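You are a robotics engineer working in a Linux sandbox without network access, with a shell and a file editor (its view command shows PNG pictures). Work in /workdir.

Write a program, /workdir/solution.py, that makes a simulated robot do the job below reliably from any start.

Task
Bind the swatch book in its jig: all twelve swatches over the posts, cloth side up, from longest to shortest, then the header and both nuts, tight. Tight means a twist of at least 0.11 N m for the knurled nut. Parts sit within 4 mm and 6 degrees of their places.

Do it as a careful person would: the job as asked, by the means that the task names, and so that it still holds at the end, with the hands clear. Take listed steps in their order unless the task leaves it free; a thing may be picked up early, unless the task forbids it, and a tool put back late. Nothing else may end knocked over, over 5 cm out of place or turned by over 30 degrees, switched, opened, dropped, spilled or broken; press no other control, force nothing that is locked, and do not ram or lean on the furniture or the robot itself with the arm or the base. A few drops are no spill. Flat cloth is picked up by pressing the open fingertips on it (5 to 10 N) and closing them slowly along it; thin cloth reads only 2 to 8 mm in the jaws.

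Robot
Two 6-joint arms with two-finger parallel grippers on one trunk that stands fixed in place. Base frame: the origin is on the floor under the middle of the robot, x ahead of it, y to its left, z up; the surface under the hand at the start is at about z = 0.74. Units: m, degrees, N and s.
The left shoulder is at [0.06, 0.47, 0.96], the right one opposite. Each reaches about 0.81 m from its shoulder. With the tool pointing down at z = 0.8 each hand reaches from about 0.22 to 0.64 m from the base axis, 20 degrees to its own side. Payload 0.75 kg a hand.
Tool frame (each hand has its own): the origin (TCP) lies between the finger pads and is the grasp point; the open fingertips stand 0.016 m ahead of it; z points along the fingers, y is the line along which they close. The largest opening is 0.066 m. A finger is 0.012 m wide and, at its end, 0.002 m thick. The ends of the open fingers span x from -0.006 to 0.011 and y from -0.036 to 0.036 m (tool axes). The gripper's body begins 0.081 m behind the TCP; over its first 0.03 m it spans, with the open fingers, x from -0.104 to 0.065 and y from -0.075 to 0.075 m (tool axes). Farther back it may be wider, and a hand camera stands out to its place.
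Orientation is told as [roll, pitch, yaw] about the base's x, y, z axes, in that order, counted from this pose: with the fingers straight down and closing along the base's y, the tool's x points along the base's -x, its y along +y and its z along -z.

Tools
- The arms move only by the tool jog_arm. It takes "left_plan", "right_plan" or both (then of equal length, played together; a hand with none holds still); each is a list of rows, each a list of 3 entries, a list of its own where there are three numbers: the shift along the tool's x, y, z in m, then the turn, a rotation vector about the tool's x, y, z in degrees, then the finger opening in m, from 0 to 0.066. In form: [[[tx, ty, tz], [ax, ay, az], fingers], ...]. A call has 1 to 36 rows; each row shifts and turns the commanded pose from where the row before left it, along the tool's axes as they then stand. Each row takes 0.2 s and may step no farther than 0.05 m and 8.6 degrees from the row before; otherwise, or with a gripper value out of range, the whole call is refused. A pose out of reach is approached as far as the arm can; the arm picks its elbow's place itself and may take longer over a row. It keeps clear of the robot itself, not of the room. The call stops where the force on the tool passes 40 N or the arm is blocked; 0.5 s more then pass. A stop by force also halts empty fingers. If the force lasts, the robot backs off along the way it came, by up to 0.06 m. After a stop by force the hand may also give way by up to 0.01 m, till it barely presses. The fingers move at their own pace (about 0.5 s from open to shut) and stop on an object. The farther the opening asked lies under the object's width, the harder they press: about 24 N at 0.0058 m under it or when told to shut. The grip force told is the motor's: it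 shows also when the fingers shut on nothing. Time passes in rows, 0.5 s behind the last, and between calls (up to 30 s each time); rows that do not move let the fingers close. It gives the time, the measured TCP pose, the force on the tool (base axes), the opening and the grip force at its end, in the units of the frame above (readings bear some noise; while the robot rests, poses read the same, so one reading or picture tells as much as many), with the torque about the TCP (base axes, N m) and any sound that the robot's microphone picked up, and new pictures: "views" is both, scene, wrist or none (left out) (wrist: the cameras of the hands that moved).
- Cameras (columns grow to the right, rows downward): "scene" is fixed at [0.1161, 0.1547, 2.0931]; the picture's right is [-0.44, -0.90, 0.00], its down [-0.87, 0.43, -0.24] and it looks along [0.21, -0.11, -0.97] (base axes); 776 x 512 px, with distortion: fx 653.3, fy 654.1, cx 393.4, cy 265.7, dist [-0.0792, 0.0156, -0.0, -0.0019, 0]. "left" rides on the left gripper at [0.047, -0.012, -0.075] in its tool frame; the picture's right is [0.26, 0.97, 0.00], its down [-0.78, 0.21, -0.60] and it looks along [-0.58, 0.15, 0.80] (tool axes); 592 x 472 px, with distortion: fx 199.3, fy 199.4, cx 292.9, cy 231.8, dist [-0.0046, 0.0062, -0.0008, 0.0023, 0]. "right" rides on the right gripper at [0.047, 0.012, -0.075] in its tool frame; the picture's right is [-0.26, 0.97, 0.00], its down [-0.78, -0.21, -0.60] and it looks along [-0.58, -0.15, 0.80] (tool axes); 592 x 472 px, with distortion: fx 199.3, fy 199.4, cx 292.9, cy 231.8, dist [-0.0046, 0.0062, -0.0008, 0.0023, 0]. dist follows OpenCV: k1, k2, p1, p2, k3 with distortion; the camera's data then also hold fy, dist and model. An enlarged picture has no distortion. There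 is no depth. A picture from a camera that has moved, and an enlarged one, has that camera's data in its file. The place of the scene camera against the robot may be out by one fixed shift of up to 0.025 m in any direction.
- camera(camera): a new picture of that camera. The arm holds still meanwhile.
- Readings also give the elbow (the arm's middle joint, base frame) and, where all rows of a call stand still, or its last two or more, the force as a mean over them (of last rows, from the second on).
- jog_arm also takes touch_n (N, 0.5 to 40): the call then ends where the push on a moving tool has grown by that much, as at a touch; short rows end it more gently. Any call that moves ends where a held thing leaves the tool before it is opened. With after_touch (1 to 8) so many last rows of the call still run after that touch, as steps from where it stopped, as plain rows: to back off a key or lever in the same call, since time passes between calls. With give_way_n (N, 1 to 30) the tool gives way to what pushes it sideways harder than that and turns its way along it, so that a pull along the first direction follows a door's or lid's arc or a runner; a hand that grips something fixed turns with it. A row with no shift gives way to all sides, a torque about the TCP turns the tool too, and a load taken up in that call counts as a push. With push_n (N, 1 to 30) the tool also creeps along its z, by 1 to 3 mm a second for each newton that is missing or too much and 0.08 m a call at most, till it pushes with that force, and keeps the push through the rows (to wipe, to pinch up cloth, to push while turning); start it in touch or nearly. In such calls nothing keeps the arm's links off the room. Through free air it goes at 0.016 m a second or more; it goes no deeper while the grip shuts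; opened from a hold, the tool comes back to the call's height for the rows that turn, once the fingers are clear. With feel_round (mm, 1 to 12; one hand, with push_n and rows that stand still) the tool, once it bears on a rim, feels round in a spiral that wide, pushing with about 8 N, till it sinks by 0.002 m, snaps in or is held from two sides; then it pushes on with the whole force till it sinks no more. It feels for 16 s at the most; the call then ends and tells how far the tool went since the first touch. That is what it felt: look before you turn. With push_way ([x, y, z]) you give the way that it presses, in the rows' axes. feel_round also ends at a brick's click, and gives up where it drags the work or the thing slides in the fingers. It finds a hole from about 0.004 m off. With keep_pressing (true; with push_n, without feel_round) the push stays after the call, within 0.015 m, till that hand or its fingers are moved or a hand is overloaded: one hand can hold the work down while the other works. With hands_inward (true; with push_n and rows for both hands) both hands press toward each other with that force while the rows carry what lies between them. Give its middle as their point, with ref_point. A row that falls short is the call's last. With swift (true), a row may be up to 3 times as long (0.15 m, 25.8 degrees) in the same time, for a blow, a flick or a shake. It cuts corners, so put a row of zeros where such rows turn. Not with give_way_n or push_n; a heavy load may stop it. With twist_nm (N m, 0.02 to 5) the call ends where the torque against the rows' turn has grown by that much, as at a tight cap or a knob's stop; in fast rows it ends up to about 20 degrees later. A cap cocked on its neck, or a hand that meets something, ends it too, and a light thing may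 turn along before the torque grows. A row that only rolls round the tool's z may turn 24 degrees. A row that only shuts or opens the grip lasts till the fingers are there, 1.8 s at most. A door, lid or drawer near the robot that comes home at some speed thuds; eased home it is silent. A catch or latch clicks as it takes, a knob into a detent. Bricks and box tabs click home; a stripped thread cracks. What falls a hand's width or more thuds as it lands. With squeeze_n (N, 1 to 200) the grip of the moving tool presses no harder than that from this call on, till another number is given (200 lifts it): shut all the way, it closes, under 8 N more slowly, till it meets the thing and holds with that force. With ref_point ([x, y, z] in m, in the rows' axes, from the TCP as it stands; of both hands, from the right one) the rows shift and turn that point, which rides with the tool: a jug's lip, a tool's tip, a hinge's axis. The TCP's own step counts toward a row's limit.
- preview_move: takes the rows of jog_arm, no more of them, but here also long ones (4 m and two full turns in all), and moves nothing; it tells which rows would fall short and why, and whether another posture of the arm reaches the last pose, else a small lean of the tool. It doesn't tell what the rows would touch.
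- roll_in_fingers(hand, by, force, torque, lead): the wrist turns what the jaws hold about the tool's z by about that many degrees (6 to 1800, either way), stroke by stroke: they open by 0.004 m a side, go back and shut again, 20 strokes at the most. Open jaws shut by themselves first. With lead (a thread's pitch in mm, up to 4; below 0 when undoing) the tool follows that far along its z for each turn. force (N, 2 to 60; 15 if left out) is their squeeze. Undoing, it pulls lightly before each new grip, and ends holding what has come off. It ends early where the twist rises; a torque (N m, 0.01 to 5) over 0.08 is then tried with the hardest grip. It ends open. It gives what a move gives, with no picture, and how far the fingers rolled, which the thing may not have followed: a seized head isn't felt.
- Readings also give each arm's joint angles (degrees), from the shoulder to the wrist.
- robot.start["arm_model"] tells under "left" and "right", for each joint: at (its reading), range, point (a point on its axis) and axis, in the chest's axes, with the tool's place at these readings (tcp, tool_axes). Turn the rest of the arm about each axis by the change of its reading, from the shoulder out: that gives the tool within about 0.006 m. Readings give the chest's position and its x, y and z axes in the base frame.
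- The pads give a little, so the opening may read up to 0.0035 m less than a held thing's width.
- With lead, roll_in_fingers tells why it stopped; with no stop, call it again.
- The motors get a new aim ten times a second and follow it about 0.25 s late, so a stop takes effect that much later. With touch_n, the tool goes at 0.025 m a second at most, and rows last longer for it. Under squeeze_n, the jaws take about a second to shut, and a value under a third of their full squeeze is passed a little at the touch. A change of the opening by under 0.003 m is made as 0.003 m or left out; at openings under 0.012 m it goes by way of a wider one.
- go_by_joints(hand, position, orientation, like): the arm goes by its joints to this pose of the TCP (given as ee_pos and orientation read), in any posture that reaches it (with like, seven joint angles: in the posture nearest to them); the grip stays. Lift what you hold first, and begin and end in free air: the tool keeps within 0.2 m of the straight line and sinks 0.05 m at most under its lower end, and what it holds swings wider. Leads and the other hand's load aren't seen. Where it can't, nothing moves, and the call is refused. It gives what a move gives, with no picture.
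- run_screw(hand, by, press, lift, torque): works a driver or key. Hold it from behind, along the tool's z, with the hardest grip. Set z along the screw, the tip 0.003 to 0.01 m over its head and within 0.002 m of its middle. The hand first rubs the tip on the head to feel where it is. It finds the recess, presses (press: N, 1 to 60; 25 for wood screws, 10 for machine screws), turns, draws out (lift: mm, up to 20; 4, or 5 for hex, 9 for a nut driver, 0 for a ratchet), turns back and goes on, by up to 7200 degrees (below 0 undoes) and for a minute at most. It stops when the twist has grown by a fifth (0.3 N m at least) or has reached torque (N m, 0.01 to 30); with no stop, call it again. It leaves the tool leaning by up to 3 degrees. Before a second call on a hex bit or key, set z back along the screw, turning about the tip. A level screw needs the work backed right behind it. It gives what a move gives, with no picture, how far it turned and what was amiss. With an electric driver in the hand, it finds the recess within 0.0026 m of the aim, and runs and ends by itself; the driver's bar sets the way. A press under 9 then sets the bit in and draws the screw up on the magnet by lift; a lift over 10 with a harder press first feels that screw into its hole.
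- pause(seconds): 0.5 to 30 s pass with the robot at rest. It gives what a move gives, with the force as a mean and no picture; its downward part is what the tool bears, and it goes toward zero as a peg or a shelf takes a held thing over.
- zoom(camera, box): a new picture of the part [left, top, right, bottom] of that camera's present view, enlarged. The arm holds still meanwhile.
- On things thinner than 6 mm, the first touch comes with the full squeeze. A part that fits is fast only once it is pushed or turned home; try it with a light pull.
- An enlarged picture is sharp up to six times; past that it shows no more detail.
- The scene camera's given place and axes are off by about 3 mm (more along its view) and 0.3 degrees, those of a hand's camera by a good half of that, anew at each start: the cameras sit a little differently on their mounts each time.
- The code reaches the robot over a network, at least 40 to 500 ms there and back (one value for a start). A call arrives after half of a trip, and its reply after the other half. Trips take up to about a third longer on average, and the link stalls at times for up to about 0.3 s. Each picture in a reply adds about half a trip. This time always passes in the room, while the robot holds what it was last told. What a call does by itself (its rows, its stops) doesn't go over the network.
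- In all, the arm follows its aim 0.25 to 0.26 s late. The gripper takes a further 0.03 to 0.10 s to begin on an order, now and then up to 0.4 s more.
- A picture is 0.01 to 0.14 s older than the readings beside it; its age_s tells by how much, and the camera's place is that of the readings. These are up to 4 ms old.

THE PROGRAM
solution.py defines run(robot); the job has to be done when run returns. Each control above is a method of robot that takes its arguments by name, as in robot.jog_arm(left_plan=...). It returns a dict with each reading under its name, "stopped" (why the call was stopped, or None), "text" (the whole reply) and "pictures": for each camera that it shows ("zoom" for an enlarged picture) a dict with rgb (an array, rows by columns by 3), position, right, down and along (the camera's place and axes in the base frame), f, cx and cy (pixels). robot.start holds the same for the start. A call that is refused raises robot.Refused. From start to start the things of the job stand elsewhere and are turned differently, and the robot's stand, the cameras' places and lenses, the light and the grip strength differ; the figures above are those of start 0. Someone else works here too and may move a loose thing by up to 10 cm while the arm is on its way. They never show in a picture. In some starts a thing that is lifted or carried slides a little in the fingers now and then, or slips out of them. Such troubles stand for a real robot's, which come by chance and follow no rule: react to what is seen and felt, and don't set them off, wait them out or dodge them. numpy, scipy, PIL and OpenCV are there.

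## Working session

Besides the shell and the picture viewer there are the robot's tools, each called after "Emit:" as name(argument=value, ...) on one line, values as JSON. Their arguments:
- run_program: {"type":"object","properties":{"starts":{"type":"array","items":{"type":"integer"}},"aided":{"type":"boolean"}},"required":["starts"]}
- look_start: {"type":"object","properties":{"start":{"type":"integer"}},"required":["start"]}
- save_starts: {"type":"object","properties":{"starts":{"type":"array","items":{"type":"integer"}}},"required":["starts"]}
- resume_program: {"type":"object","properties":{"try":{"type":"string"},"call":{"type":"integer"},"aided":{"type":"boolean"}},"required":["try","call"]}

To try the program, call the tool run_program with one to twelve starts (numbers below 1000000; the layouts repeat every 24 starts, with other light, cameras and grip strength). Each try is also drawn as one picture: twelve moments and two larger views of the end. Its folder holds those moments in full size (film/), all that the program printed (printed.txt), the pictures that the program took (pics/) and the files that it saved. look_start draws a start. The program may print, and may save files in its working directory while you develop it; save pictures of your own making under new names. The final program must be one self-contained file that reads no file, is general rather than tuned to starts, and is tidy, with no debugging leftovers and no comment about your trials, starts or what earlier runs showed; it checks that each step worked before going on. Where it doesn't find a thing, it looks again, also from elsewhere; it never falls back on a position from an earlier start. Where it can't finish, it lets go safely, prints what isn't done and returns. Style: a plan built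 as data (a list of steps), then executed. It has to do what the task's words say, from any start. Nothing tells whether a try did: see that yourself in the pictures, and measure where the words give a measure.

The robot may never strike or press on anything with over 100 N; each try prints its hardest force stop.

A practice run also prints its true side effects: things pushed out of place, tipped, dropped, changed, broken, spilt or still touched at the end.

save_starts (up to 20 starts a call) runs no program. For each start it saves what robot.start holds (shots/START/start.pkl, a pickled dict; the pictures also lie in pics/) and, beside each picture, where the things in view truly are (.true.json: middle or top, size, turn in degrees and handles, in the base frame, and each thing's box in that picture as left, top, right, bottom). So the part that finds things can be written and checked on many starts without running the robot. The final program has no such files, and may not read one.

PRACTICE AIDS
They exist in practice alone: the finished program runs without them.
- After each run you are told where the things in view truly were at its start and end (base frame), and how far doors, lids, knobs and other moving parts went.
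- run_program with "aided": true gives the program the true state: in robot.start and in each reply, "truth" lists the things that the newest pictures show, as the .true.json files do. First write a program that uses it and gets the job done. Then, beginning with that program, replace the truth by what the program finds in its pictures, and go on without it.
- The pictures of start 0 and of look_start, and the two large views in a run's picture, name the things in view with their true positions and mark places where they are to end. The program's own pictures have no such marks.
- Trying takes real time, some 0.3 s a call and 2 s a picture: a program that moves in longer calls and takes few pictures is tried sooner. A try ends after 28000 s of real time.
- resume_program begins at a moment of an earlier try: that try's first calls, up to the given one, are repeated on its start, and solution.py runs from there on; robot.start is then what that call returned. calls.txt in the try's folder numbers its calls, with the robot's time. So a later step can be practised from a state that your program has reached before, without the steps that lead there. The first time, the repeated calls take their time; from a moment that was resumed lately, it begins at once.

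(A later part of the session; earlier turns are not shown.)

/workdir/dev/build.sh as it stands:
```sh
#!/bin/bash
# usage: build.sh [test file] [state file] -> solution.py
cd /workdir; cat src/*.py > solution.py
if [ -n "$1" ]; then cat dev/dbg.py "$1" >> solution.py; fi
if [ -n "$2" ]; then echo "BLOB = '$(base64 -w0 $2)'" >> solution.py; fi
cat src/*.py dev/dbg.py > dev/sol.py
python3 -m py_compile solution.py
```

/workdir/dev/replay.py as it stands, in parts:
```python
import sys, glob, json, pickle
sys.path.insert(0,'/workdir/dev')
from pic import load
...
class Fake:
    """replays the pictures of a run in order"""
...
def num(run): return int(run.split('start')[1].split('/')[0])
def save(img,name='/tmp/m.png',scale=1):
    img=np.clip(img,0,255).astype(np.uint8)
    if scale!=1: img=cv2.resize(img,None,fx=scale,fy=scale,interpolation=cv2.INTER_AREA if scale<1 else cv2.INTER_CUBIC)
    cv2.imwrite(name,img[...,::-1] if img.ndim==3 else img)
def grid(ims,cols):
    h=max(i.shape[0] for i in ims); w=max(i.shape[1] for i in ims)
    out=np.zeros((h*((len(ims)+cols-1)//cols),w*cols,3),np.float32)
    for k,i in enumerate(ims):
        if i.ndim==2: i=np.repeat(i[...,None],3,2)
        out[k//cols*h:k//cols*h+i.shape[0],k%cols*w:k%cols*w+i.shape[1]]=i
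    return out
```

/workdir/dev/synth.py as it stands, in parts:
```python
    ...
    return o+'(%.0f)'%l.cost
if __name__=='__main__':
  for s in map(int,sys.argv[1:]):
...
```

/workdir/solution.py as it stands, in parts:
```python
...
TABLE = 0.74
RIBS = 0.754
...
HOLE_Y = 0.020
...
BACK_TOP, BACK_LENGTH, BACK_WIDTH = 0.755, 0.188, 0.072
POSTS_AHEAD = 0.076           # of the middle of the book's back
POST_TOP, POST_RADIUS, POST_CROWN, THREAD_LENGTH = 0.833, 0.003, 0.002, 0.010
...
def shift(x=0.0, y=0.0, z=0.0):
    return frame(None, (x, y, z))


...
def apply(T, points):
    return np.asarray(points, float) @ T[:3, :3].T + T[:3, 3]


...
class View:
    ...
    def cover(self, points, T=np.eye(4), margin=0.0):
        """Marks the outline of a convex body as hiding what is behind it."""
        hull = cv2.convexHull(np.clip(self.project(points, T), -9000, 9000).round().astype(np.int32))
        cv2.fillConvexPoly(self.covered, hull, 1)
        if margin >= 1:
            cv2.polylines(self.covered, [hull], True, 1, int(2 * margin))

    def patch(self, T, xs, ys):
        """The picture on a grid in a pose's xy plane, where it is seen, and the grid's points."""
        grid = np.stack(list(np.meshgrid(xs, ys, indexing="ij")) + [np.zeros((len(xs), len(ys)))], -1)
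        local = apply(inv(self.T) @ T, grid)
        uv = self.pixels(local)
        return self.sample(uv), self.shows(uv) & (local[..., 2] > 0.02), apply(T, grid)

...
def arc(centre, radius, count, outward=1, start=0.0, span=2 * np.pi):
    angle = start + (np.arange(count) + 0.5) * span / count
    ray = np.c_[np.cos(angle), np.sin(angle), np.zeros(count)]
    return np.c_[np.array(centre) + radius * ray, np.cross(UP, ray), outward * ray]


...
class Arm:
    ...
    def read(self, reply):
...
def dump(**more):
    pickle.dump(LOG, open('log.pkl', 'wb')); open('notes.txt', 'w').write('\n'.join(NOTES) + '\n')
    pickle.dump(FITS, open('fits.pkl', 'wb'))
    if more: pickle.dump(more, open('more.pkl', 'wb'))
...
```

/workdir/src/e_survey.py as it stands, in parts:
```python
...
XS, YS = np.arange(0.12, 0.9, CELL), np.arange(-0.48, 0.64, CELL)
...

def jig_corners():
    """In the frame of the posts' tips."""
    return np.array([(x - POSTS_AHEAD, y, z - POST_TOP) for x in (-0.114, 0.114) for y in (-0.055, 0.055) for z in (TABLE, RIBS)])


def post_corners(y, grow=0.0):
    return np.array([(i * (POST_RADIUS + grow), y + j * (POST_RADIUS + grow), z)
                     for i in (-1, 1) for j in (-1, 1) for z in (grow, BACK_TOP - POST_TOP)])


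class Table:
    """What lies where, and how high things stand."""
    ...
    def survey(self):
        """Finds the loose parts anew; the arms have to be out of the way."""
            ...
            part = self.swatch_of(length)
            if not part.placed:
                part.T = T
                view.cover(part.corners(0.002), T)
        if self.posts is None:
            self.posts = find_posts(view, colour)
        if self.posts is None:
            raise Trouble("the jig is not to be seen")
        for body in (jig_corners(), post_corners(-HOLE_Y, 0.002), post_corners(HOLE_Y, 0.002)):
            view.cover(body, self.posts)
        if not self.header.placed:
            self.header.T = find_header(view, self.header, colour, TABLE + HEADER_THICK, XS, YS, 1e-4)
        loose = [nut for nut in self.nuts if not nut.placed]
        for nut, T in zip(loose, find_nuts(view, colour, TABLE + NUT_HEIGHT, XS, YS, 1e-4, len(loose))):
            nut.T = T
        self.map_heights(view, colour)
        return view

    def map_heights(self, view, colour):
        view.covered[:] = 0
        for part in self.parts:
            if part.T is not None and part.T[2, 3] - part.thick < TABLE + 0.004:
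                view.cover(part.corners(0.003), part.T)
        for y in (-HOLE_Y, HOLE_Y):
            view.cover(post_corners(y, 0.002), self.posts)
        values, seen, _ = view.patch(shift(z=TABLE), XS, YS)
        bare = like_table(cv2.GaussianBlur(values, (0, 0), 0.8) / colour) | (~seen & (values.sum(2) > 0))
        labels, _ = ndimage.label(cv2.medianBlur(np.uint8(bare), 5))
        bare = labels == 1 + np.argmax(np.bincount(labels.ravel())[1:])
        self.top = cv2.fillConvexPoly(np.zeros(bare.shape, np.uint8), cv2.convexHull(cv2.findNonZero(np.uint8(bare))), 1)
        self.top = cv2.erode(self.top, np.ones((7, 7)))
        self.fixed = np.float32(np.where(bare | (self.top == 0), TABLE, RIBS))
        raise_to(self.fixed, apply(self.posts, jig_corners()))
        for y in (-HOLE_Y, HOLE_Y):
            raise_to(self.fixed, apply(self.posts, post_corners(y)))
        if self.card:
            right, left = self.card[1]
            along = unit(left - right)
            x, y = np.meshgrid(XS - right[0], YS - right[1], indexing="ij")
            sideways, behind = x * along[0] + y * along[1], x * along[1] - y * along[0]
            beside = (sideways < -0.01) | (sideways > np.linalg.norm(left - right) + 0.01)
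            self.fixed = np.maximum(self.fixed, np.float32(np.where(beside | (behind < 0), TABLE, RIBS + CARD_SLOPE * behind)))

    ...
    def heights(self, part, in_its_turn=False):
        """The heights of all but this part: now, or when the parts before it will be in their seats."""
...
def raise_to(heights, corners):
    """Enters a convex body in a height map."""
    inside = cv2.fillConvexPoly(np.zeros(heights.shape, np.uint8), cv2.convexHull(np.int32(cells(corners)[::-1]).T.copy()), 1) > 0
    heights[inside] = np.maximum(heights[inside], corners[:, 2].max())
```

Emit:
run_program(starts=[2,5,7,11,12,13,15,16,19,21,22,23], aided=true)

```text
start 2: the program ran to its end; ended at 8 s after 9 calls; force stops 0; side effects: none; picture: runs/026_start2/film.png
truly, at the start (base frame, m): black swatch middle [0.35, -0.115, 0.756], turned -92.0 degrees; brown swatch middle [0.362, 0.346, 0.756], turned -84.0 degrees; red swatch middle [0.347, -0.203, 0.756], turned -92.0 degrees; orange swatch middle [0.372, 0.259, 0.756], turned -84.0 degrees; yellow swatch middle [0.343, -0.291, 0.756], turned -92.0 degrees; green swatch middle [0.382, 0.171, 0.756], turned -84.0 degrees; teal swatch middle [0.522, -0.21, 0.756], turned -92.0 degrees; blue swatch middle [0.546, 0.278, 0.756], turned -84.0 degrees; purple swatch middle [0.525, -0.122, 0.756], turned -92.0 degrees; pink swatch middle [0.518, -0.298, 0.756], turned -92.0 degrees; beige swatch middle [0.536, 0.366, 0.756], turned -84.0 degrees; white swatch middle [0.556, 0.191, 0.756], turned -84.0 degrees; book header middle [0.314, 0.065, 0.745], turned -88.0 degrees; knurled nut middle [0.639, -0.028, 0.748], turned 80.0 degrees; knurled nut middle [0.645, 0.076, 0.748], turned 55.0 degrees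; ribbed board middle [0.434, -0.206, 0.747], turned -92.0 degrees
truly, at the end (base frame, m): black swatch middle [0.35, -0.115, 0.756], turned -92.0 degrees; brown swatch middle [0.362, 0.346, 0.756], turned -84.0 degrees; red swatch middle [0.347, -0.203, 0.756], turned -92.0 degrees; orange swatch middle [0.372, 0.259, 0.756], turned -84.0 degrees; yellow swatch middle [0.343, -0.291, 0.756], turned -92.0 degrees; green swatch middle [0.382, 0.171, 0.756], turned -84.0 degrees; teal swatch middle [0.522, -0.21, 0.756], turned -92.0 degrees; blue swatch middle [0.546, 0.278, 0.756], turned -84.0 degrees; purple swatch middle [0.525, -0.122, 0.756], turned -92.0 degrees; pink swatch middle [0.518, -0.298, 0.756], turned -92.0 degrees; beige swatch middle [0.536, 0.366, 0.756], turned -84.0 degrees; white swatch middle [0.556, 0.191, 0.756], turned -84.0 degrees; book header middle [0.314, 0.065, 0.745], turned -88.0 degrees; knurled nut middle [0.639, -0.028, 0.748], turned 80.0 degrees; knurled nut middle [0.645, 0.076, 0.748], turned 55.0 degrees

start 5: the program ran to its end; ended at 9 s after 9 calls; force stops 0; side effects: none; picture: runs/026_start5/film.png
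truly, at the start (base frame, m): black swatch middle [0.395, -0.122, 0.756], turned -93.0 degrees; brown swatch middle [0.35, 0.339, 0.756], turned -76.0 degrees; red swatch middle [0.391, -0.21, 0.756], turned -93.0 degrees; orange swatch middle [0.371, 0.253, 0.756], turned -76.0 degrees; yellow swatch middle [0.387, -0.298, 0.756], turned -93.0 degrees; green swatch middle [0.391, 0.168, 0.756], turned -76.0 degrees; teal swatch middle [0.566, -0.218, 0.756], turned -93.0 degrees; blue swatch middle [0.541, 0.295, 0.756], turned -76.0 degrees; purple swatch middle [0.57, -0.13, 0.756], turned -93.0 degrees; pink swatch middle [0.562, -0.306, 0.756], turned -93.0 degrees; beige swatch middle [0.52, 0.38, 0.756], turned -76.0 degrees; white swatch middle [0.561, 0.209, 0.756], turned -76.0 degrees; book header middle [0.309, 0.069, 0.745], turned 103.0 degrees; knurled nut middle [0.647, -0.117, 0.748], turned -154.0 degrees; knurled nut middle [0.627, 0.12, 0.748], turned 97.0 degrees; ribbed board middle [0.479, -0.214, 0.747], turned -93.0 degrees
truly, at the end (base frame, m): black swatch middle [0.395, -0.122, 0.756], turned -93.0 degrees; brown swatch middle [0.35, 0.339, 0.756], turned -76.0 degrees; red swatch middle [0.391, -0.21, 0.756], turned -93.0 degrees; orange swatch middle [0.371, 0.253, 0.756], turned -76.0 degrees; yellow swatch middle [0.387, -0.298, 0.756], turned -93.0 degrees; green swatch middle [0.391, 0.168, 0.756], turned -76.0 degrees; teal swatch middle [0.566, -0.218, 0.756], turned -93.0 degrees; blue swatch middle [0.541, 0.295, 0.756], turned -76.0 degrees; purple swatch middle [0.57, -0.13, 0.756], turned -93.0 degrees; pink swatch middle [0.562, -0.306, 0.756], turned -93.0 degrees; beige swatch middle [0.52, 0.38, 0.756], turned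 -76.0 degrees; white swatch middle [0.561, 0.209, 0.756], turned -76.0 degrees; book header middle [0.309, 0.069, 0.745], turned 103.0 degrees; knurled nut middle [0.647, -0.117, 0.748], turned -154.0 degrees; knurled nut middle [0.627, 0.12, 0.748], turned 97.0 degrees

start 7: the program ran to its end; ended at 5 s after 9 calls; force stops 0; side effects: none; picture: runs/026_start7/film.png
truly, at the start (base frame, m): black swatch middle [0.373, -0.095, 0.756], turned -102.0 degrees; brown swatch middle [0.342, 0.332, 0.756], turned -84.0 degrees; red swatch middle [0.355, -0.181, 0.756], turned -102.0 degrees; orange swatch middle [0.351, 0.244, 0.756], turned -84.0 degrees; yellow swatch middle [0.336, -0.267, 0.756], turned -102.0 degrees; green swatch middle [0.36, 0.157, 0.756], turned -84.0 degrees; teal swatch middle [0.526, -0.218, 0.756], turned -102.0 degrees; blue swatch middle [0.525, 0.262, 0.756], turned -84.0 degrees; purple swatch middle [0.544, -0.132, 0.756], turned -102.0 degrees; pink swatch middle [0.507, -0.304, 0.756], turned -102.0 degrees; beige swatch middle [0.516, 0.35, 0.756], turned -84.0 degrees; white swatch middle [0.534, 0.175, 0.756], turned -84.0 degrees; book header middle [0.294, 0.011, 0.745], turned 99.0 degrees; knurled nut middle [0.669, 0.357, 0.748], turned 85.0 degrees; knurled nut middle [0.662, -0.212, 0.748], turned -111.0 degrees; ribbed board middle [0.44, -0.199, 0.747], turned -102.0 degrees
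truly, at the end (base frame, m): black swatch middle [0.373, -0.095, 0.756], turned -102.0 degrees; brown swatch middle [0.342, 0.332, 0.756], turned -84.0 degrees; red swatch middle [0.355, -0.181, 0.756], turned -102.0 degrees; orange swatch middle [0.351, 0.244, 0.756], turned -84.0 degrees; yellow swatch middle [0.336, -0.267, 0.756], turned -102.0 degrees; green swatch middle [0.36, 0.157, 0.756], turned -84.0 degrees; teal swatch middle [0.526, -0.218, 0.756], turned -102.0 degrees; blue swatch middle [0.525, 0.262, 0.756], turned -84.0 degrees; purple swatch middle [0.544, -0.132, 0.756], turned -102.0 degrees; pink swatch middle [0.507, -0.304, 0.756], turned -102.0 degrees; beige swatch middle [0.516, 0.35, 0.756], turned -84.0 degrees; white swatch middle [0.534, 0.175, 0.756], turned -84.0 degrees; book header middle [0.294, 0.011, 0.745], turned 99.0 degrees; knurled nut middle [0.669, 0.357, 0.748], turned 85.0 degrees; knurled nut middle [0.662, -0.212, 0.748], turned -111.0 degrees

start 11: the program ran to its end; ended at 5 s after 9 calls; force stops 0; side effects: none; picture: runs/026_start11/film.png
truly, at the start (base frame, m): black swatch middle [0.383, -0.01, 0.756], turned -106.0 degrees; brown swatch middle [0.352, 0.437, 0.756], turned -82.0 degrees; red swatch middle [0.36, -0.095, 0.756], turned -106.0 degrees; orange swatch middle [0.365, 0.35, 0.756], turned -82.0 degrees; yellow swatch middle [0.336, -0.18, 0.756], turned -106.0 degrees; green swatch middle [0.377, 0.263, 0.756], turned -82.0 degrees; teal swatch middle [0.528, -0.142, 0.756], turned -106.0 degrees; blue swatch middle [0.538, 0.375, 0.756], turned -82.0 degrees; purple swatch middle [0.552, -0.057, 0.756], turned -106.0 degrees; pink swatch middle [0.505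, -0.227, 0.756], turned -106.0 degrees; beige swatch middle [0.526, 0.462, 0.756], turned -82.0 degrees; white swatch middle [0.55, 0.288, 0.756], turned -82.0 degrees; book header middle [0.291, 0.154, 0.745], turned -87.0 degrees; knurled nut middle [0.654, 0.24, 0.748], turned 106.0 degrees; knurled nut middle [0.642, -0.075, 0.748], turned 82.0 degrees; swatch book back middle [0.452, 0.12, 0.791], turned -90.0 degrees
truly, at the end (base frame, m): black swatch middle [0.383, -0.01, 0.756], turned -106.0 degrees; brown swatch middle [0.352, 0.437, 0.756], turned -82.0 degrees; red swatch middle [0.36, -0.095, 0.756], turned -106.0 degrees; orange swatch middle [0.365, 0.35, 0.756], turned -82.0 degrees; yellow swatch middle [0.336, -0.18, 0.756], turned -106.0 degrees; green swatch middle [0.377, 0.263, 0.756], turned -82.0 degrees; teal swatch middle [0.528, -0.142, 0.756], turned -106.0 degrees; blue swatch middle [0.538, 0.375, 0.756], turned -82.0 degrees; purple swatch middle [0.552, -0.057, 0.756], turned -106.0 degrees; pink swatch middle [0.505, -0.227, 0.756], turned -106.0 degrees; beige swatch middle [0.526, 0.462, 0.756], turned -82.0 degrees; white swatch middle [0.55, 0.288, 0.756], turned -82.0 degrees; book header middle [0.291, 0.154, 0.745], turned -87.0 degrees; knurled nut middle [0.654, 0.24, 0.748], turned 106.0 degrees; knurled nut middle [0.642, -0.075, 0.748], turned 82.0 degrees

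start 12: the program ran to its end; ended at 6 s after 9 calls; force stops 0; side effects: none; picture: runs/026_start12/film.png
truly, at the start (base frame, m): black swatch middle [0.362, -0.074, 0.756], turned -100.0 degrees; brown swatch middle [0.362, 0.393, 0.756], turned -89.0 degrees; red swatch middle [0.346, -0.161, 0.756], turned -100.0 degrees; orange swatch middle [0.363, 0.305, 0.756], turned -89.0 degrees; yellow swatch middle [0.331, -0.248, 0.756], turned -100.0 degrees; green swatch middle [0.364, 0.217, 0.756], turned -89.0 degrees; teal swatch middle [0.519, -0.192, 0.756], turned -100.0 degrees; blue swatch middle [0.538, 0.306, 0.756], turned -89.0 degrees; purple swatch middle [0.534, -0.106, 0.756], turned -100.0 degrees; pink swatch middle [0.503, -0.279, 0.756], turned -100.0 degrees; beige swatch middle [0.537, 0.394, 0.756], turned -89.0 degrees; white swatch middle [0.539, 0.218, 0.756], turned -89.0 degrees; book header middle [0.287, 0.128, 0.745], turned 84.0 degrees; knurled nut middle [0.612, 0.0, 0.748], turned -176.0 degrees; knurled nut middle [0.687, -0.106, 0.748], turned -111.0 degrees; ribbed board middle [0.432, -0.177, 0.747], turned -100.0 degrees
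truly, at the end (base frame, m): black swatch middle [0.362, -0.074, 0.756], turned -100.0 degrees; brown swatch middle [0.362, 0.393, 0.756], turned -89.0 degrees; red swatch middle [0.346, -0.161, 0.756], turned -100.0 degrees; orange swatch middle [0.363, 0.305, 0.756], turned -89.0 degrees; yellow swatch middle [0.331, -0.248, 0.756], turned -100.0 degrees; green swatch middle [0.364, 0.217, 0.756], turned -89.0 degrees; teal swatch middle [0.519, -0.192, 0.756], turned -100.0 degrees; blue swatch middle [0.538, 0.306, 0.756], turned -89.0 degrees; purple swatch middle [0.534, -0.106, 0.756], turned -100.0 degrees; pink swatch middle [0.503, -0.279, 0.756], turned -100.0 degrees; beige swatch middle [0.537, 0.394, 0.756], turned -89.0 degrees; white swatch middle [0.539, 0.218, 0.756], turned -89.0 degrees; book header middle [0.287, 0.128, 0.745], turned 84.0 degrees; knurled nut middle [0.612, 0.0, 0.748], turned -176.0 degrees; knurled nut middle [0.687, -0.106, 0.748], turned -111.0 degrees

start 13: the program ran to its end; ended at 4 s after 9 calls; force stops 0; side effects: none; picture: runs/026_start13/film.png
truly, at the start (base frame, m): black swatch middle [0.355, -0.102, 0.756], turned -86.0 degrees; brown swatch middle [0.416, 0.353, 0.756], turned -95.0 degrees; red swatch middle [0.36, -0.19, 0.756], turned -86.0 degrees; orange swatch middle [0.409, 0.265, 0.756], turned -95.0 degrees; yellow swatch middle [0.366, -0.278, 0.756], turned -86.0 degrees; green swatch middle [0.402, 0.178, 0.756], turned -95.0 degrees; teal swatch middle [0.535, -0.179, 0.756], turned -86.0 degrees; blue swatch middle [0.584, 0.251, 0.756], turned -95.0 degrees; purple swatch middle [0.529, -0.091, 0.756], turned -86.0 degrees; pink swatch middle [0.541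, -0.267, 0.756], turned -86.0 degrees; beige swatch middle [0.591, 0.339, 0.756], turned -95.0 degrees; white swatch middle [0.577, 0.164, 0.756], turned -95.0 degrees; book header middle [0.279, 0.114, 0.745], turned 113.0 degrees; knurled nut middle [0.677, -0.223, 0.748], turned -42.0 degrees; knurled nut middle [0.639, -0.169, 0.748], turned 136.0 degrees; swatch book back middle [0.452, 0.02, 0.791], turned -90.0 degrees
truly, at the end (base frame, m): black swatch middle [0.355, -0.102, 0.756], turned -86.0 degrees; brown swatch middle [0.416, 0.353, 0.756], turned -95.0 degrees; red swatch middle [0.36, -0.19, 0.756], turned -86.0 degrees; orange swatch middle [0.409, 0.265, 0.756], turned -95.0 degrees; yellow swatch middle [0.366, -0.278, 0.756], turned -86.0 degrees; green swatch middle [0.402, 0.178, 0.756], turned -95.0 degrees; teal swatch middle [0.535, -0.179, 0.756], turned -86.0 degrees; blue swatch middle [0.584, 0.251, 0.756], turned -95.0 degrees; purple swatch middle [0.529, -0.091, 0.756], turned -86.0 degrees; pink swatch middle [0.541, -0.267, 0.756], turned -86.0 degrees; beige swatch middle [0.591, 0.339, 0.756], turned -95.0 degrees; white swatch middle [0.577, 0.164, 0.756], turned -95.0 degrees; book header middle [0.279, 0.114, 0.745], turned 113.0 degrees; knurled nut middle [0.677, -0.223, 0.748], turned -42.0 degrees; knurled nut middle [0.639, -0.169, 0.748], turned 136.0 degrees

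start 15: the program ran to its end; ended at 5 s after 9 calls; force stops 0; side effects: none; picture: runs/026_start15/film.png
truly, at the start (base frame, m): black swatch middle [0.413, -0.019, 0.756], turned -109.0 degrees; brown swatch middle [0.403, 0.432, 0.756], turned -85.0 degrees; red swatch middle [0.385, -0.103, 0.756], turned -109.0 degrees; orange swatch middle [0.41, 0.344, 0.756], turned -85.0 degrees; yellow swatch middle [0.356, -0.186, 0.756], turned -109.0 degrees; green swatch middle [0.418, 0.257, 0.756], turned -85.0 degrees; teal swatch middle [0.55, -0.159, 0.756], turned -109.0 degrees; blue swatch middle [0.585, 0.36, 0.756], turned -85.0 degrees; purple swatch middle [0.578, -0.075, 0.756], turned -109.0 degrees; pink swatch middle [0.522, -0.242, 0.756], turned -109.0 degrees; beige swatch middle [0.577, 0.447, 0.756], turned -85.0 degrees; white swatch middle [0.592, 0.272, 0.756], turned -85.0 degrees; book header middle [0.303, 0.19, 0.745], turned 144.0 degrees; knurled nut middle [0.598, 0.058, 0.748], turned -85.0 degrees; knurled nut middle [0.559, 0.189, 0.748], turned 29.0 degrees; ribbed board middle [0.467, -0.131, 0.747], turned -109.0 degrees
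truly, at the end (base frame, m): black swatch middle [0.413, -0.019, 0.756], turned -109.0 degrees; brown swatch middle [0.403, 0.432, 0.756], turned -85.0 degrees; red swatch middle [0.385, -0.103, 0.756], turned -109.0 degrees; orange swatch middle [0.41, 0.344, 0.756], turned -85.0 degrees; yellow swatch middle [0.356, -0.186, 0.756], turned -109.0 degrees; green swatch middle [0.418, 0.257, 0.756], turned -85.0 degrees; teal swatch middle [0.55, -0.159, 0.756], turned -109.0 degrees; blue swatch middle [0.585, 0.36, 0.756], turned -85.0 degrees; purple swatch middle [0.578, -0.075, 0.756], turned -109.0 degrees; pink swatch middle [0.522, -0.242, 0.756], turned -109.0 degrees; beige swatch middle [0.577, 0.447, 0.756], turned -85.0 degrees; white swatch middle [0.592, 0.272, 0.756], turned -85.0 degrees; book header middle [0.303, 0.19, 0.745], turned 144.0 degrees; knurled nut middle [0.598, 0.058, 0.748], turned -85.0 degrees; knurled nut middle [0.559, 0.189, 0.748], turned 29.0 degrees

start 16: the program ran to its end; ended at 5 s after 9 calls; force stops 0; side effects: none; picture: runs/026_start16/film.png
truly, at the start (base frame, m): black swatch middle [0.35, -0.125, 0.756], turned -88.0 degrees; brown swatch middle [0.397, 0.346, 0.756], turned -110.0 degrees; red swatch middle [0.352, -0.213, 0.756], turned -88.0 degrees; orange swatch middle [0.366, 0.263, 0.756], turned -110.0 degrees; yellow swatch middle [0.355, -0.301, 0.756], turned -88.0 degrees; green swatch middle [0.336, 0.181, 0.756], turned -110.0 degrees; teal swatch middle [0.527, -0.208, 0.756], turned -88.0 degrees; blue swatch middle [0.53, 0.203, 0.756], turned -110.0 degrees; purple swatch middle [0.525, -0.12, 0.756], turned -88.0 degrees; pink swatch middle [0.53,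 -0.296, 0.756], turned -88.0 degrees; beige swatch middle [0.561, 0.286, 0.756], turned -110.0 degrees; white swatch middle [0.5, 0.12, 0.756], turned -110.0 degrees; book header middle [0.298, 0.006, 0.745], turned -165.0 degrees; knurled nut middle [0.638, -0.202, 0.748], turned -126.0 degrees; knurled nut middle [0.628, 0.198, 0.748], turned -98.0 degrees; swatch book back middle [0.452, 0.02, 0.791], turned -90.0 degrees
truly, at the end (base frame, m): black swatch middle [0.35, -0.125, 0.756], turned -88.0 degrees; brown swatch middle [0.397, 0.346, 0.756], turned -110.0 degrees; red swatch middle [0.352, -0.213, 0.756], turned -88.0 degrees; orange swatch middle [0.366, 0.263, 0.756], turned -110.0 degrees; yellow swatch middle [0.355, -0.301, 0.756], turned -88.0 degrees; green swatch middle [0.336, 0.181, 0.756], turned -110.0 degrees; teal swatch middle [0.527, -0.208, 0.756], turned -88.0 degrees; blue swatch middle [0.53, 0.203, 0.756], turned -110.0 degrees; purple swatch middle [0.525, -0.12, 0.756], turned -88.0 degrees; pink swatch middle [0.53, -0.296, 0.756], turned -88.0 degrees; beige swatch middle [0.561, 0.286, 0.756], turned -110.0 degrees; white swatch middle [0.5, 0.12, 0.756], turned -110.0 degrees; book header middle [0.298, 0.006, 0.745], turned -165.0 degrees; knurled nut middle [0.638, -0.202, 0.748], turned -126.0 degrees; knurled nut middle [0.628, 0.198, 0.748], turned -98.0 degrees

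start 19: the program ran to its end; ended at 5 s after 9 calls; force stops 0; side effects: none; picture: runs/026_start19/film.png
truly, at the start (base frame, m): black swatch middle [0.341, -0.068, 0.756], turned -89.0 degrees; brown swatch middle [0.358, 0.37, 0.756], turned -98.0 degrees; red swatch middle [0.342, -0.156, 0.756], turned -89.0 degrees; orange swatch middle [0.345, 0.283, 0.756], turned -98.0 degrees; yellow swatch middle [0.343, -0.244, 0.756], turned -89.0 degrees; green swatch middle [0.333, 0.196, 0.756], turned -98.0 degrees; teal swatch middle [0.517, -0.154, 0.756], turned -89.0 degrees; blue swatch middle [0.519, 0.258, 0.756], turned -98.0 degrees; purple swatch middle [0.516, -0.066, 0.756], turned -89.0 degrees; pink swatch middle [0.518, -0.242, 0.756], turned -89.0 degrees; beige swatch middle [0.531, 0.345, 0.756], turned -98.0 degrees; white swatch middle [0.506, 0.171, 0.756], turned -98.0 degrees; book header middle [0.248, 0.03, 0.745], turned -178.0 degrees; knurled nut middle [0.598, -0.046, 0.748], turned 125.0 degrees; knurled nut middle [0.549, 0.058, 0.748], turned 16.0 degrees; swatch book back middle [0.402, 0.07, 0.791], turned -90.0 degrees
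truly, at the end (base frame, m): black swatch middle [0.341, -0.068, 0.756], turned -89.0 degrees; brown swatch middle [0.358, 0.37, 0.756], turned -98.0 degrees; red swatch middle [0.342, -0.156, 0.756], turned -89.0 degrees; orange swatch middle [0.345, 0.283, 0.756], turned -98.0 degrees; yellow swatch middle [0.343, -0.244, 0.756], turned -89.0 degrees; green swatch middle [0.333, 0.196, 0.756], turned -98.0 degrees; teal swatch middle [0.517, -0.154, 0.756], turned -89.0 degrees; blue swatch middle [0.519, 0.258, 0.756], turned -98.0 degrees; purple swatch middle [0.516, -0.066, 0.756], turned -89.0 degrees; pink swatch middle [0.518, -0.242, 0.756], turned -89.0 degrees; beige swatch middle [0.531, 0.345, 0.756], turned -98.0 degrees; white swatch middle [0.506, 0.171, 0.756], turned -98.0 degrees; book header middle [0.248, 0.03, 0.745], turned -178.0 degrees; knurled nut middle [0.598, -0.046, 0.748], turned 125.0 degrees; knurled nut middle [0.549, 0.058, 0.748], turned 16.0 degrees; swatch book back middle [0.402, 0.07, 0.791], turned -90.0 degrees

start 21: the program ran to its end; ended at 5 s after 9 calls; force stops 0; side effects: none; picture: runs/026_start21/film.png
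truly, at the start (base frame, m): black swatch middle [0.367, -0.049, 0.756], turned -95.0 degrees; brown swatch middle [0.374, 0.401, 0.756], turned -88.0 degrees; red swatch middle [0.36, -0.136, 0.756], turned -95.0 degrees; orange swatch middle [0.377, 0.313, 0.756], turned -88.0 degrees; yellow swatch middle [0.352, -0.224, 0.756], turned -95.0 degrees; green swatch middle [0.379, 0.225, 0.756], turned -88.0 degrees; teal swatch middle [0.534, -0.151, 0.756], turned -95.0 degrees; blue swatch middle [0.552, 0.318, 0.756], turned -88.0 degrees; purple swatch middle [0.541, -0.063, 0.756], turned -95.0 degrees; pink swatch middle [0.527, -0.239, 0.756], turned -95.0 degrees; beige swatch middle [0.549, 0.406, 0.756], turned -88.0 degrees; white swatch middle [0.554, 0.23, 0.756], turned -88.0 degrees; book header middle [0.294, 0.031, 0.745], turned 174.0 degrees; knurled nut middle [0.577, 0.1, 0.748], turned 164.0 degrees; knurled nut middle [0.664, -0.144, 0.748], turned -20.0 degrees; swatch book back middle [0.452, 0.07, 0.791], turned -90.0 degrees
truly, at the end (base frame, m): black swatch middle [0.367, -0.049, 0.756], turned -95.0 degrees; brown swatch middle [0.374, 0.401, 0.756], turned -88.0 degrees; red swatch middle [0.36, -0.136, 0.756], turned -95.0 degrees; orange swatch middle [0.377, 0.313, 0.756], turned -88.0 degrees; yellow swatch middle [0.352, -0.224, 0.756], turned -95.0 degrees; green swatch middle [0.379, 0.225, 0.756], turned -88.0 degrees; teal swatch middle [0.534, -0.151, 0.756], turned -95.0 degrees; blue swatch middle [0.552, 0.318, 0.756], turned -88.0 degrees; purple swatch middle [0.541, -0.063, 0.756], turned -95.0 degrees; pink swatch middle [0.527, -0.239, 0.756], turned -95.0 degrees; beige swatch middle [0.549, 0.406, 0.756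], turned -88.0 degrees; white swatch middle [0.554, 0.23, 0.756], turned -88.0 degrees; book header middle [0.294, 0.031, 0.745], turned 174.0 degrees; knurled nut middle [0.577, 0.1, 0.748], turned 164.0 degrees; knurled nut middle [0.664, -0.144, 0.748], turned -20.0 degrees

start 22: the program ran to its end; ended at 8 s after 9 calls; force stops 0; side effects: none; picture: runs/026_start22/film.png
truly, at the start (base frame, m): black swatch middle [0.397, -0.08, 0.756], turned -87.0 degrees; brown swatch middle [0.462, 0.4, 0.756], turned -96.0 degrees; red swatch middle [0.402, -0.168, 0.756], turned -87.0 degrees; orange swatch middle [0.454, 0.313, 0.756], turned -96.0 degrees; yellow swatch middle [0.407, -0.256, 0.756], turned -87.0 degrees; green swatch middle [0.445, 0.225, 0.756], turned -96.0 degrees; teal swatch middle [0.577, -0.159, 0.756], turned -87.0 degrees; blue swatch middle [0.628, 0.295, 0.756], turned -96.0 degrees; purple swatch middle [0.572, -0.071, 0.756], turned -87.0 degrees; pink swatch middle [0.581, -0.247, 0.756], turned -87.0 degrees; beige swatch middle [0.637, 0.383, 0.756], turned -96.0 degrees; white swatch middle [0.619, 0.208, 0.756], turned -96.0 degrees; book header middle [0.355, 0.125, 0.745], turned 124.0 degrees; knurled nut middle [0.715, -0.214, 0.748], turned 81.0 degrees; knurled nut middle [0.653, 0.107, 0.748], turned 50.0 degrees; ribbed board middle [0.489, -0.163, 0.747], turned -87.0 degrees
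truly, at the end (base frame, m): black swatch middle [0.397, -0.08, 0.756], turned -87.0 degrees; brown swatch middle [0.462, 0.4, 0.756], turned -96.0 degrees; red swatch middle [0.402, -0.168, 0.756], turned -87.0 degrees; orange swatch middle [0.454, 0.313, 0.756], turned -96.0 degrees; yellow swatch middle [0.407, -0.256, 0.756], turned -87.0 degrees; green swatch middle [0.445, 0.225, 0.756], turned -96.0 degrees; teal swatch middle [0.577, -0.159, 0.756], turned -87.0 degrees; blue swatch middle [0.628, 0.295, 0.756], turned -96.0 degrees; purple swatch middle [0.572, -0.071, 0.756], turned -87.0 degrees; pink swatch middle [0.581, -0.247, 0.756], turned -87.0 degrees; beige swatch middle [0.637, 0.383, 0.756], turned -96.0 degrees; white swatch middle [0.619, 0.208, 0.756], turned -96.0 degrees; book header middle [0.355, 0.125, 0.745], turned 124.0 degrees; knurled nut middle [0.715, -0.214, 0.748], turned 81.0 degrees; knurled nut middle [0.653, 0.107, 0.748], turned 50.0 degrees

start 23: the program ran to its end; ended at 5 s after 9 calls; force stops 0; side effects: none; picture: runs/026_start23/film.png
truly, at the start (base frame, m): black swatch middle [0.431, -0.021, 0.756], turned -88.0 degrees; brown swatch middle [0.412, 0.453, 0.756], turned -93.0 degrees; red swatch middle [0.434, -0.109, 0.756], turned -88.0 degrees; orange swatch middle [0.408, 0.366, 0.756], turned -93.0 degrees; yellow swatch middle [0.437, -0.197, 0.756], turned -88.0 degrees; green swatch middle [0.403, 0.278, 0.756], turned -93.0 degrees; teal swatch middle [0.609, -0.104, 0.756], turned -88.0 degrees; blue swatch middle [0.583, 0.357, 0.756], turned -93.0 degrees; purple swatch middle [0.606, -0.016, 0.756], turned -88.0 degrees; pink swatch middle [0.611, -0.191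, 0.756], turned -88.0 degrees; beige swatch middle [0.587, 0.445, 0.756], turned -93.0 degrees; white swatch middle [0.578, 0.269, 0.756], turned -93.0 degrees; book header middle [0.358, 0.148, 0.745], turned 76.0 degrees; knurled nut middle [0.559, 0.519, 0.748], turned 137.0 degrees; knurled nut middle [0.632, 0.049, 0.748], turned -135.0 degrees; ribbed board middle [0.495, 0.361, 0.747], turned -93.0 degrees
truly, at the end (base frame, m): black swatch middle [0.431, -0.021, 0.756], turned -88.0 degrees; brown swatch middle [0.412, 0.453, 0.756], turned -93.0 degrees; red swatch middle [0.434, -0.109, 0.756], turned -88.0 degrees; orange swatch middle [0.408, 0.366, 0.756], turned -93.0 degrees; yellow swatch middle [0.437, -0.197, 0.756], turned -88.0 degrees; green swatch middle [0.403, 0.278, 0.756], turned -93.0 degrees; teal swatch middle [0.609, -0.104, 0.756], turned -88.0 degrees; blue swatch middle [0.583, 0.357, 0.756], turned -93.0 degrees; purple swatch middle [0.606, -0.016, 0.756], turned -88.0 degrees; pink swatch middle [0.611, -0.191, 0.756], turned -88.0 degrees; beige swatch middle [0.587, 0.445, 0.756], turned -93.0 degrees; white swatch middle [0.578, 0.269, 0.756], turned -93.0 degrees; book header middle [0.358, 0.148, 0.745], turned 76.0 degrees; knurled nut middle [0.559, 0.519, 0.748], turned 137.0 degrees; knurled nut middle [0.632, 0.049, 0.748], turned -135.0 degrees
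```

```bash
cd /workdir; for d in runs/026_*; do echo $d $(stat -c %y $d/solution.py $d/printed.txt $d/log.pkl | cut -c12-19); done
python3 - <<'E'
import re
s=open('src/e_survey.py').read()
s=s.replace('''def jig_corners():
    """In the frame of the posts' tips."""
    return np.array([(x - POSTS_AHEAD, y, z - POST_TOP) for x in (-0.114, 0.114) for y in (-0.055, 0.055) for z in (TABLE, RIBS)])


def post_corners(y, grow=0.0):
    return np.array([(i * (POST_RADIUS + grow), y + j * (POST_RADIUS + grow), z)
                     for i in (-1, 1) for j in (-1, 1) for z in (grow, BACK_TOP - POST_TOP)])
''','''def jig_bodies(grow=0.0):
    """Base plate, rim and posts, in the frame of the posts' tips."""
    boxes = [np.array([(i * (x + grow) - POSTS_AHEAD, j * (y + grow), z - POST_TOP) for i in (-1, 1) for j in (-1, 1) for z in (TABLE, top)])
             for x, y, top in ((0.112, 0.054, 0.748), (0.107, 0.049, RIBS))]
    return boxes + [post_corners(y, grow) for y in (-HOLE_Y, HOLE_Y)]


def post_corners(y, grow=0.0):
    return np.vstack([arc((0, y, z), POST_RADIUS + grow, 8)[:, :3] for z in (grow, BACK_TOP - POST_TOP)])
''')
s=s.replace('''        for body in (jig_corners(), post_corners(-HOLE_Y, 0.002), post_corners(HOLE_Y, 0.002)):
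''','''        for body in jig_bodies(0.002):
''')
s=s.replace('''        for y in (-HOLE_Y, HOLE_Y):
            view.cover(post_corners(y, 0.002), self.posts)
''','''        for body in jig_bodies(0.003):
            view.cover(body, self.posts)
''')
s=s.replace('''        raise_to(self.fixed, apply(self.posts, jig_corners()))
        for y in (-HOLE_Y, HOLE_Y):
            raise_to(self.fixed, apply(self.posts, post_corners(y)))
''','''        for body in jig_bodies():
            raise_to(self.fixed, apply(self.posts, body))
''')
open('src/e_survey.py','w').write(s)
E
cat > dev/tables.py <<'E'
"""surveys all 24 layouts offline -> /tmp/tables.pkl"""
import sys,time; sys.path.insert(0,'/workdir/dev')
from replay import *
RUNS={num(r)%24:r for r in sorted(glob.glob('/workdir/runs/01[012]_start*')+glob.glob('/workdir/runs/026_start*'))}
RUNS[0]='/workdir/runs/016_start0'
def surveyed(s):
    tb=Table(Fake(RUNS[s],3)); v=tb.survey(); tb.robot=None; return tb,v
if __name__=='__main__':
    out={}; ims=[]
    for s in range(24):
        t0=time.time(); tb,v=surveyed(s); out[s]=tb
        print(s,[p.name for p in tb.parts if p.T is None],tb.card is not None,'%.1fs'%(time.time()-t0),end='; ',flush=True)
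        h=np.clip((tb.heights(None)-TABLE)/.025,0,1)[::-1,::-1]
        im=v.patch(shift(z=TABLE),XS,YS)[0][::-1,::-1]*.6; im[...,2]+=h*150; im[...,0]+=(tb.top==0)[::-1,::-1]*60
        im=cv2.resize(im[60:],None,fx=.36,fy=.36,interpolation=cv2.INTER_AREA); cv2.putText(im,str(s),(5,15),0,.5,(255,255,0)); ims.append(im)
    pickle.dump(out,open('/tmp/tables.pkl','wb')); save(grid(ims,4))
E
dev/build.sh; python3 dev/tables.py
```

```text
runs/026_start11 10:15:30 10:15:30 10:15:41
runs/026_start12 10:15:29 10:15:29 10:15:39
runs/026_start13 10:15:30 10:15:30 10:15:39
runs/026_start15 10:14:49 10:14:49 10:15:00
runs/026_start16 10:15:08 10:15:08 10:15:18
runs/026_start19 10:14:48 10:14:48 10:14:59
runs/026_start2 10:15:10 10:15:10 10:15:21
runs/026_start21 10:15:11 10:15:11 10:15:21
runs/026_start22 10:14:47 10:14:47 10:15:00
runs/026_start23 10:15:08 10:15:08 10:15:19
runs/026_start5 10:15:28 10:15:28 10:15:41
runs/026_start7 10:14:47 10:14:47 10:14:58
0 [] True 9.7s; 1 [] True 9.6s; 2 [] True 11.3s; 3 [] True 10.6s; 4 [] True 7.5s; 5 [] True 9.7s; 6 [] True 10.8s; 7 [] True 13.4s; 8 [] True 10.7s; 9 [] True 8.3s; 10 [] True 7.7s; 11 [] True 9.7s; 12 [] True 10.4s; 13 [] True 7.6s; 14 [] True 9.6s; 15 [] True 9.5s; 16 [] True 8.9s; 17 [] True 7.6s; 18 [] True 9.2s; 19 [] True 7.8s; 20 [] True 7.1s; 21 [] True 9.2s; 22 [] True 8.5s; 23 [] True 8.2s; 
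```

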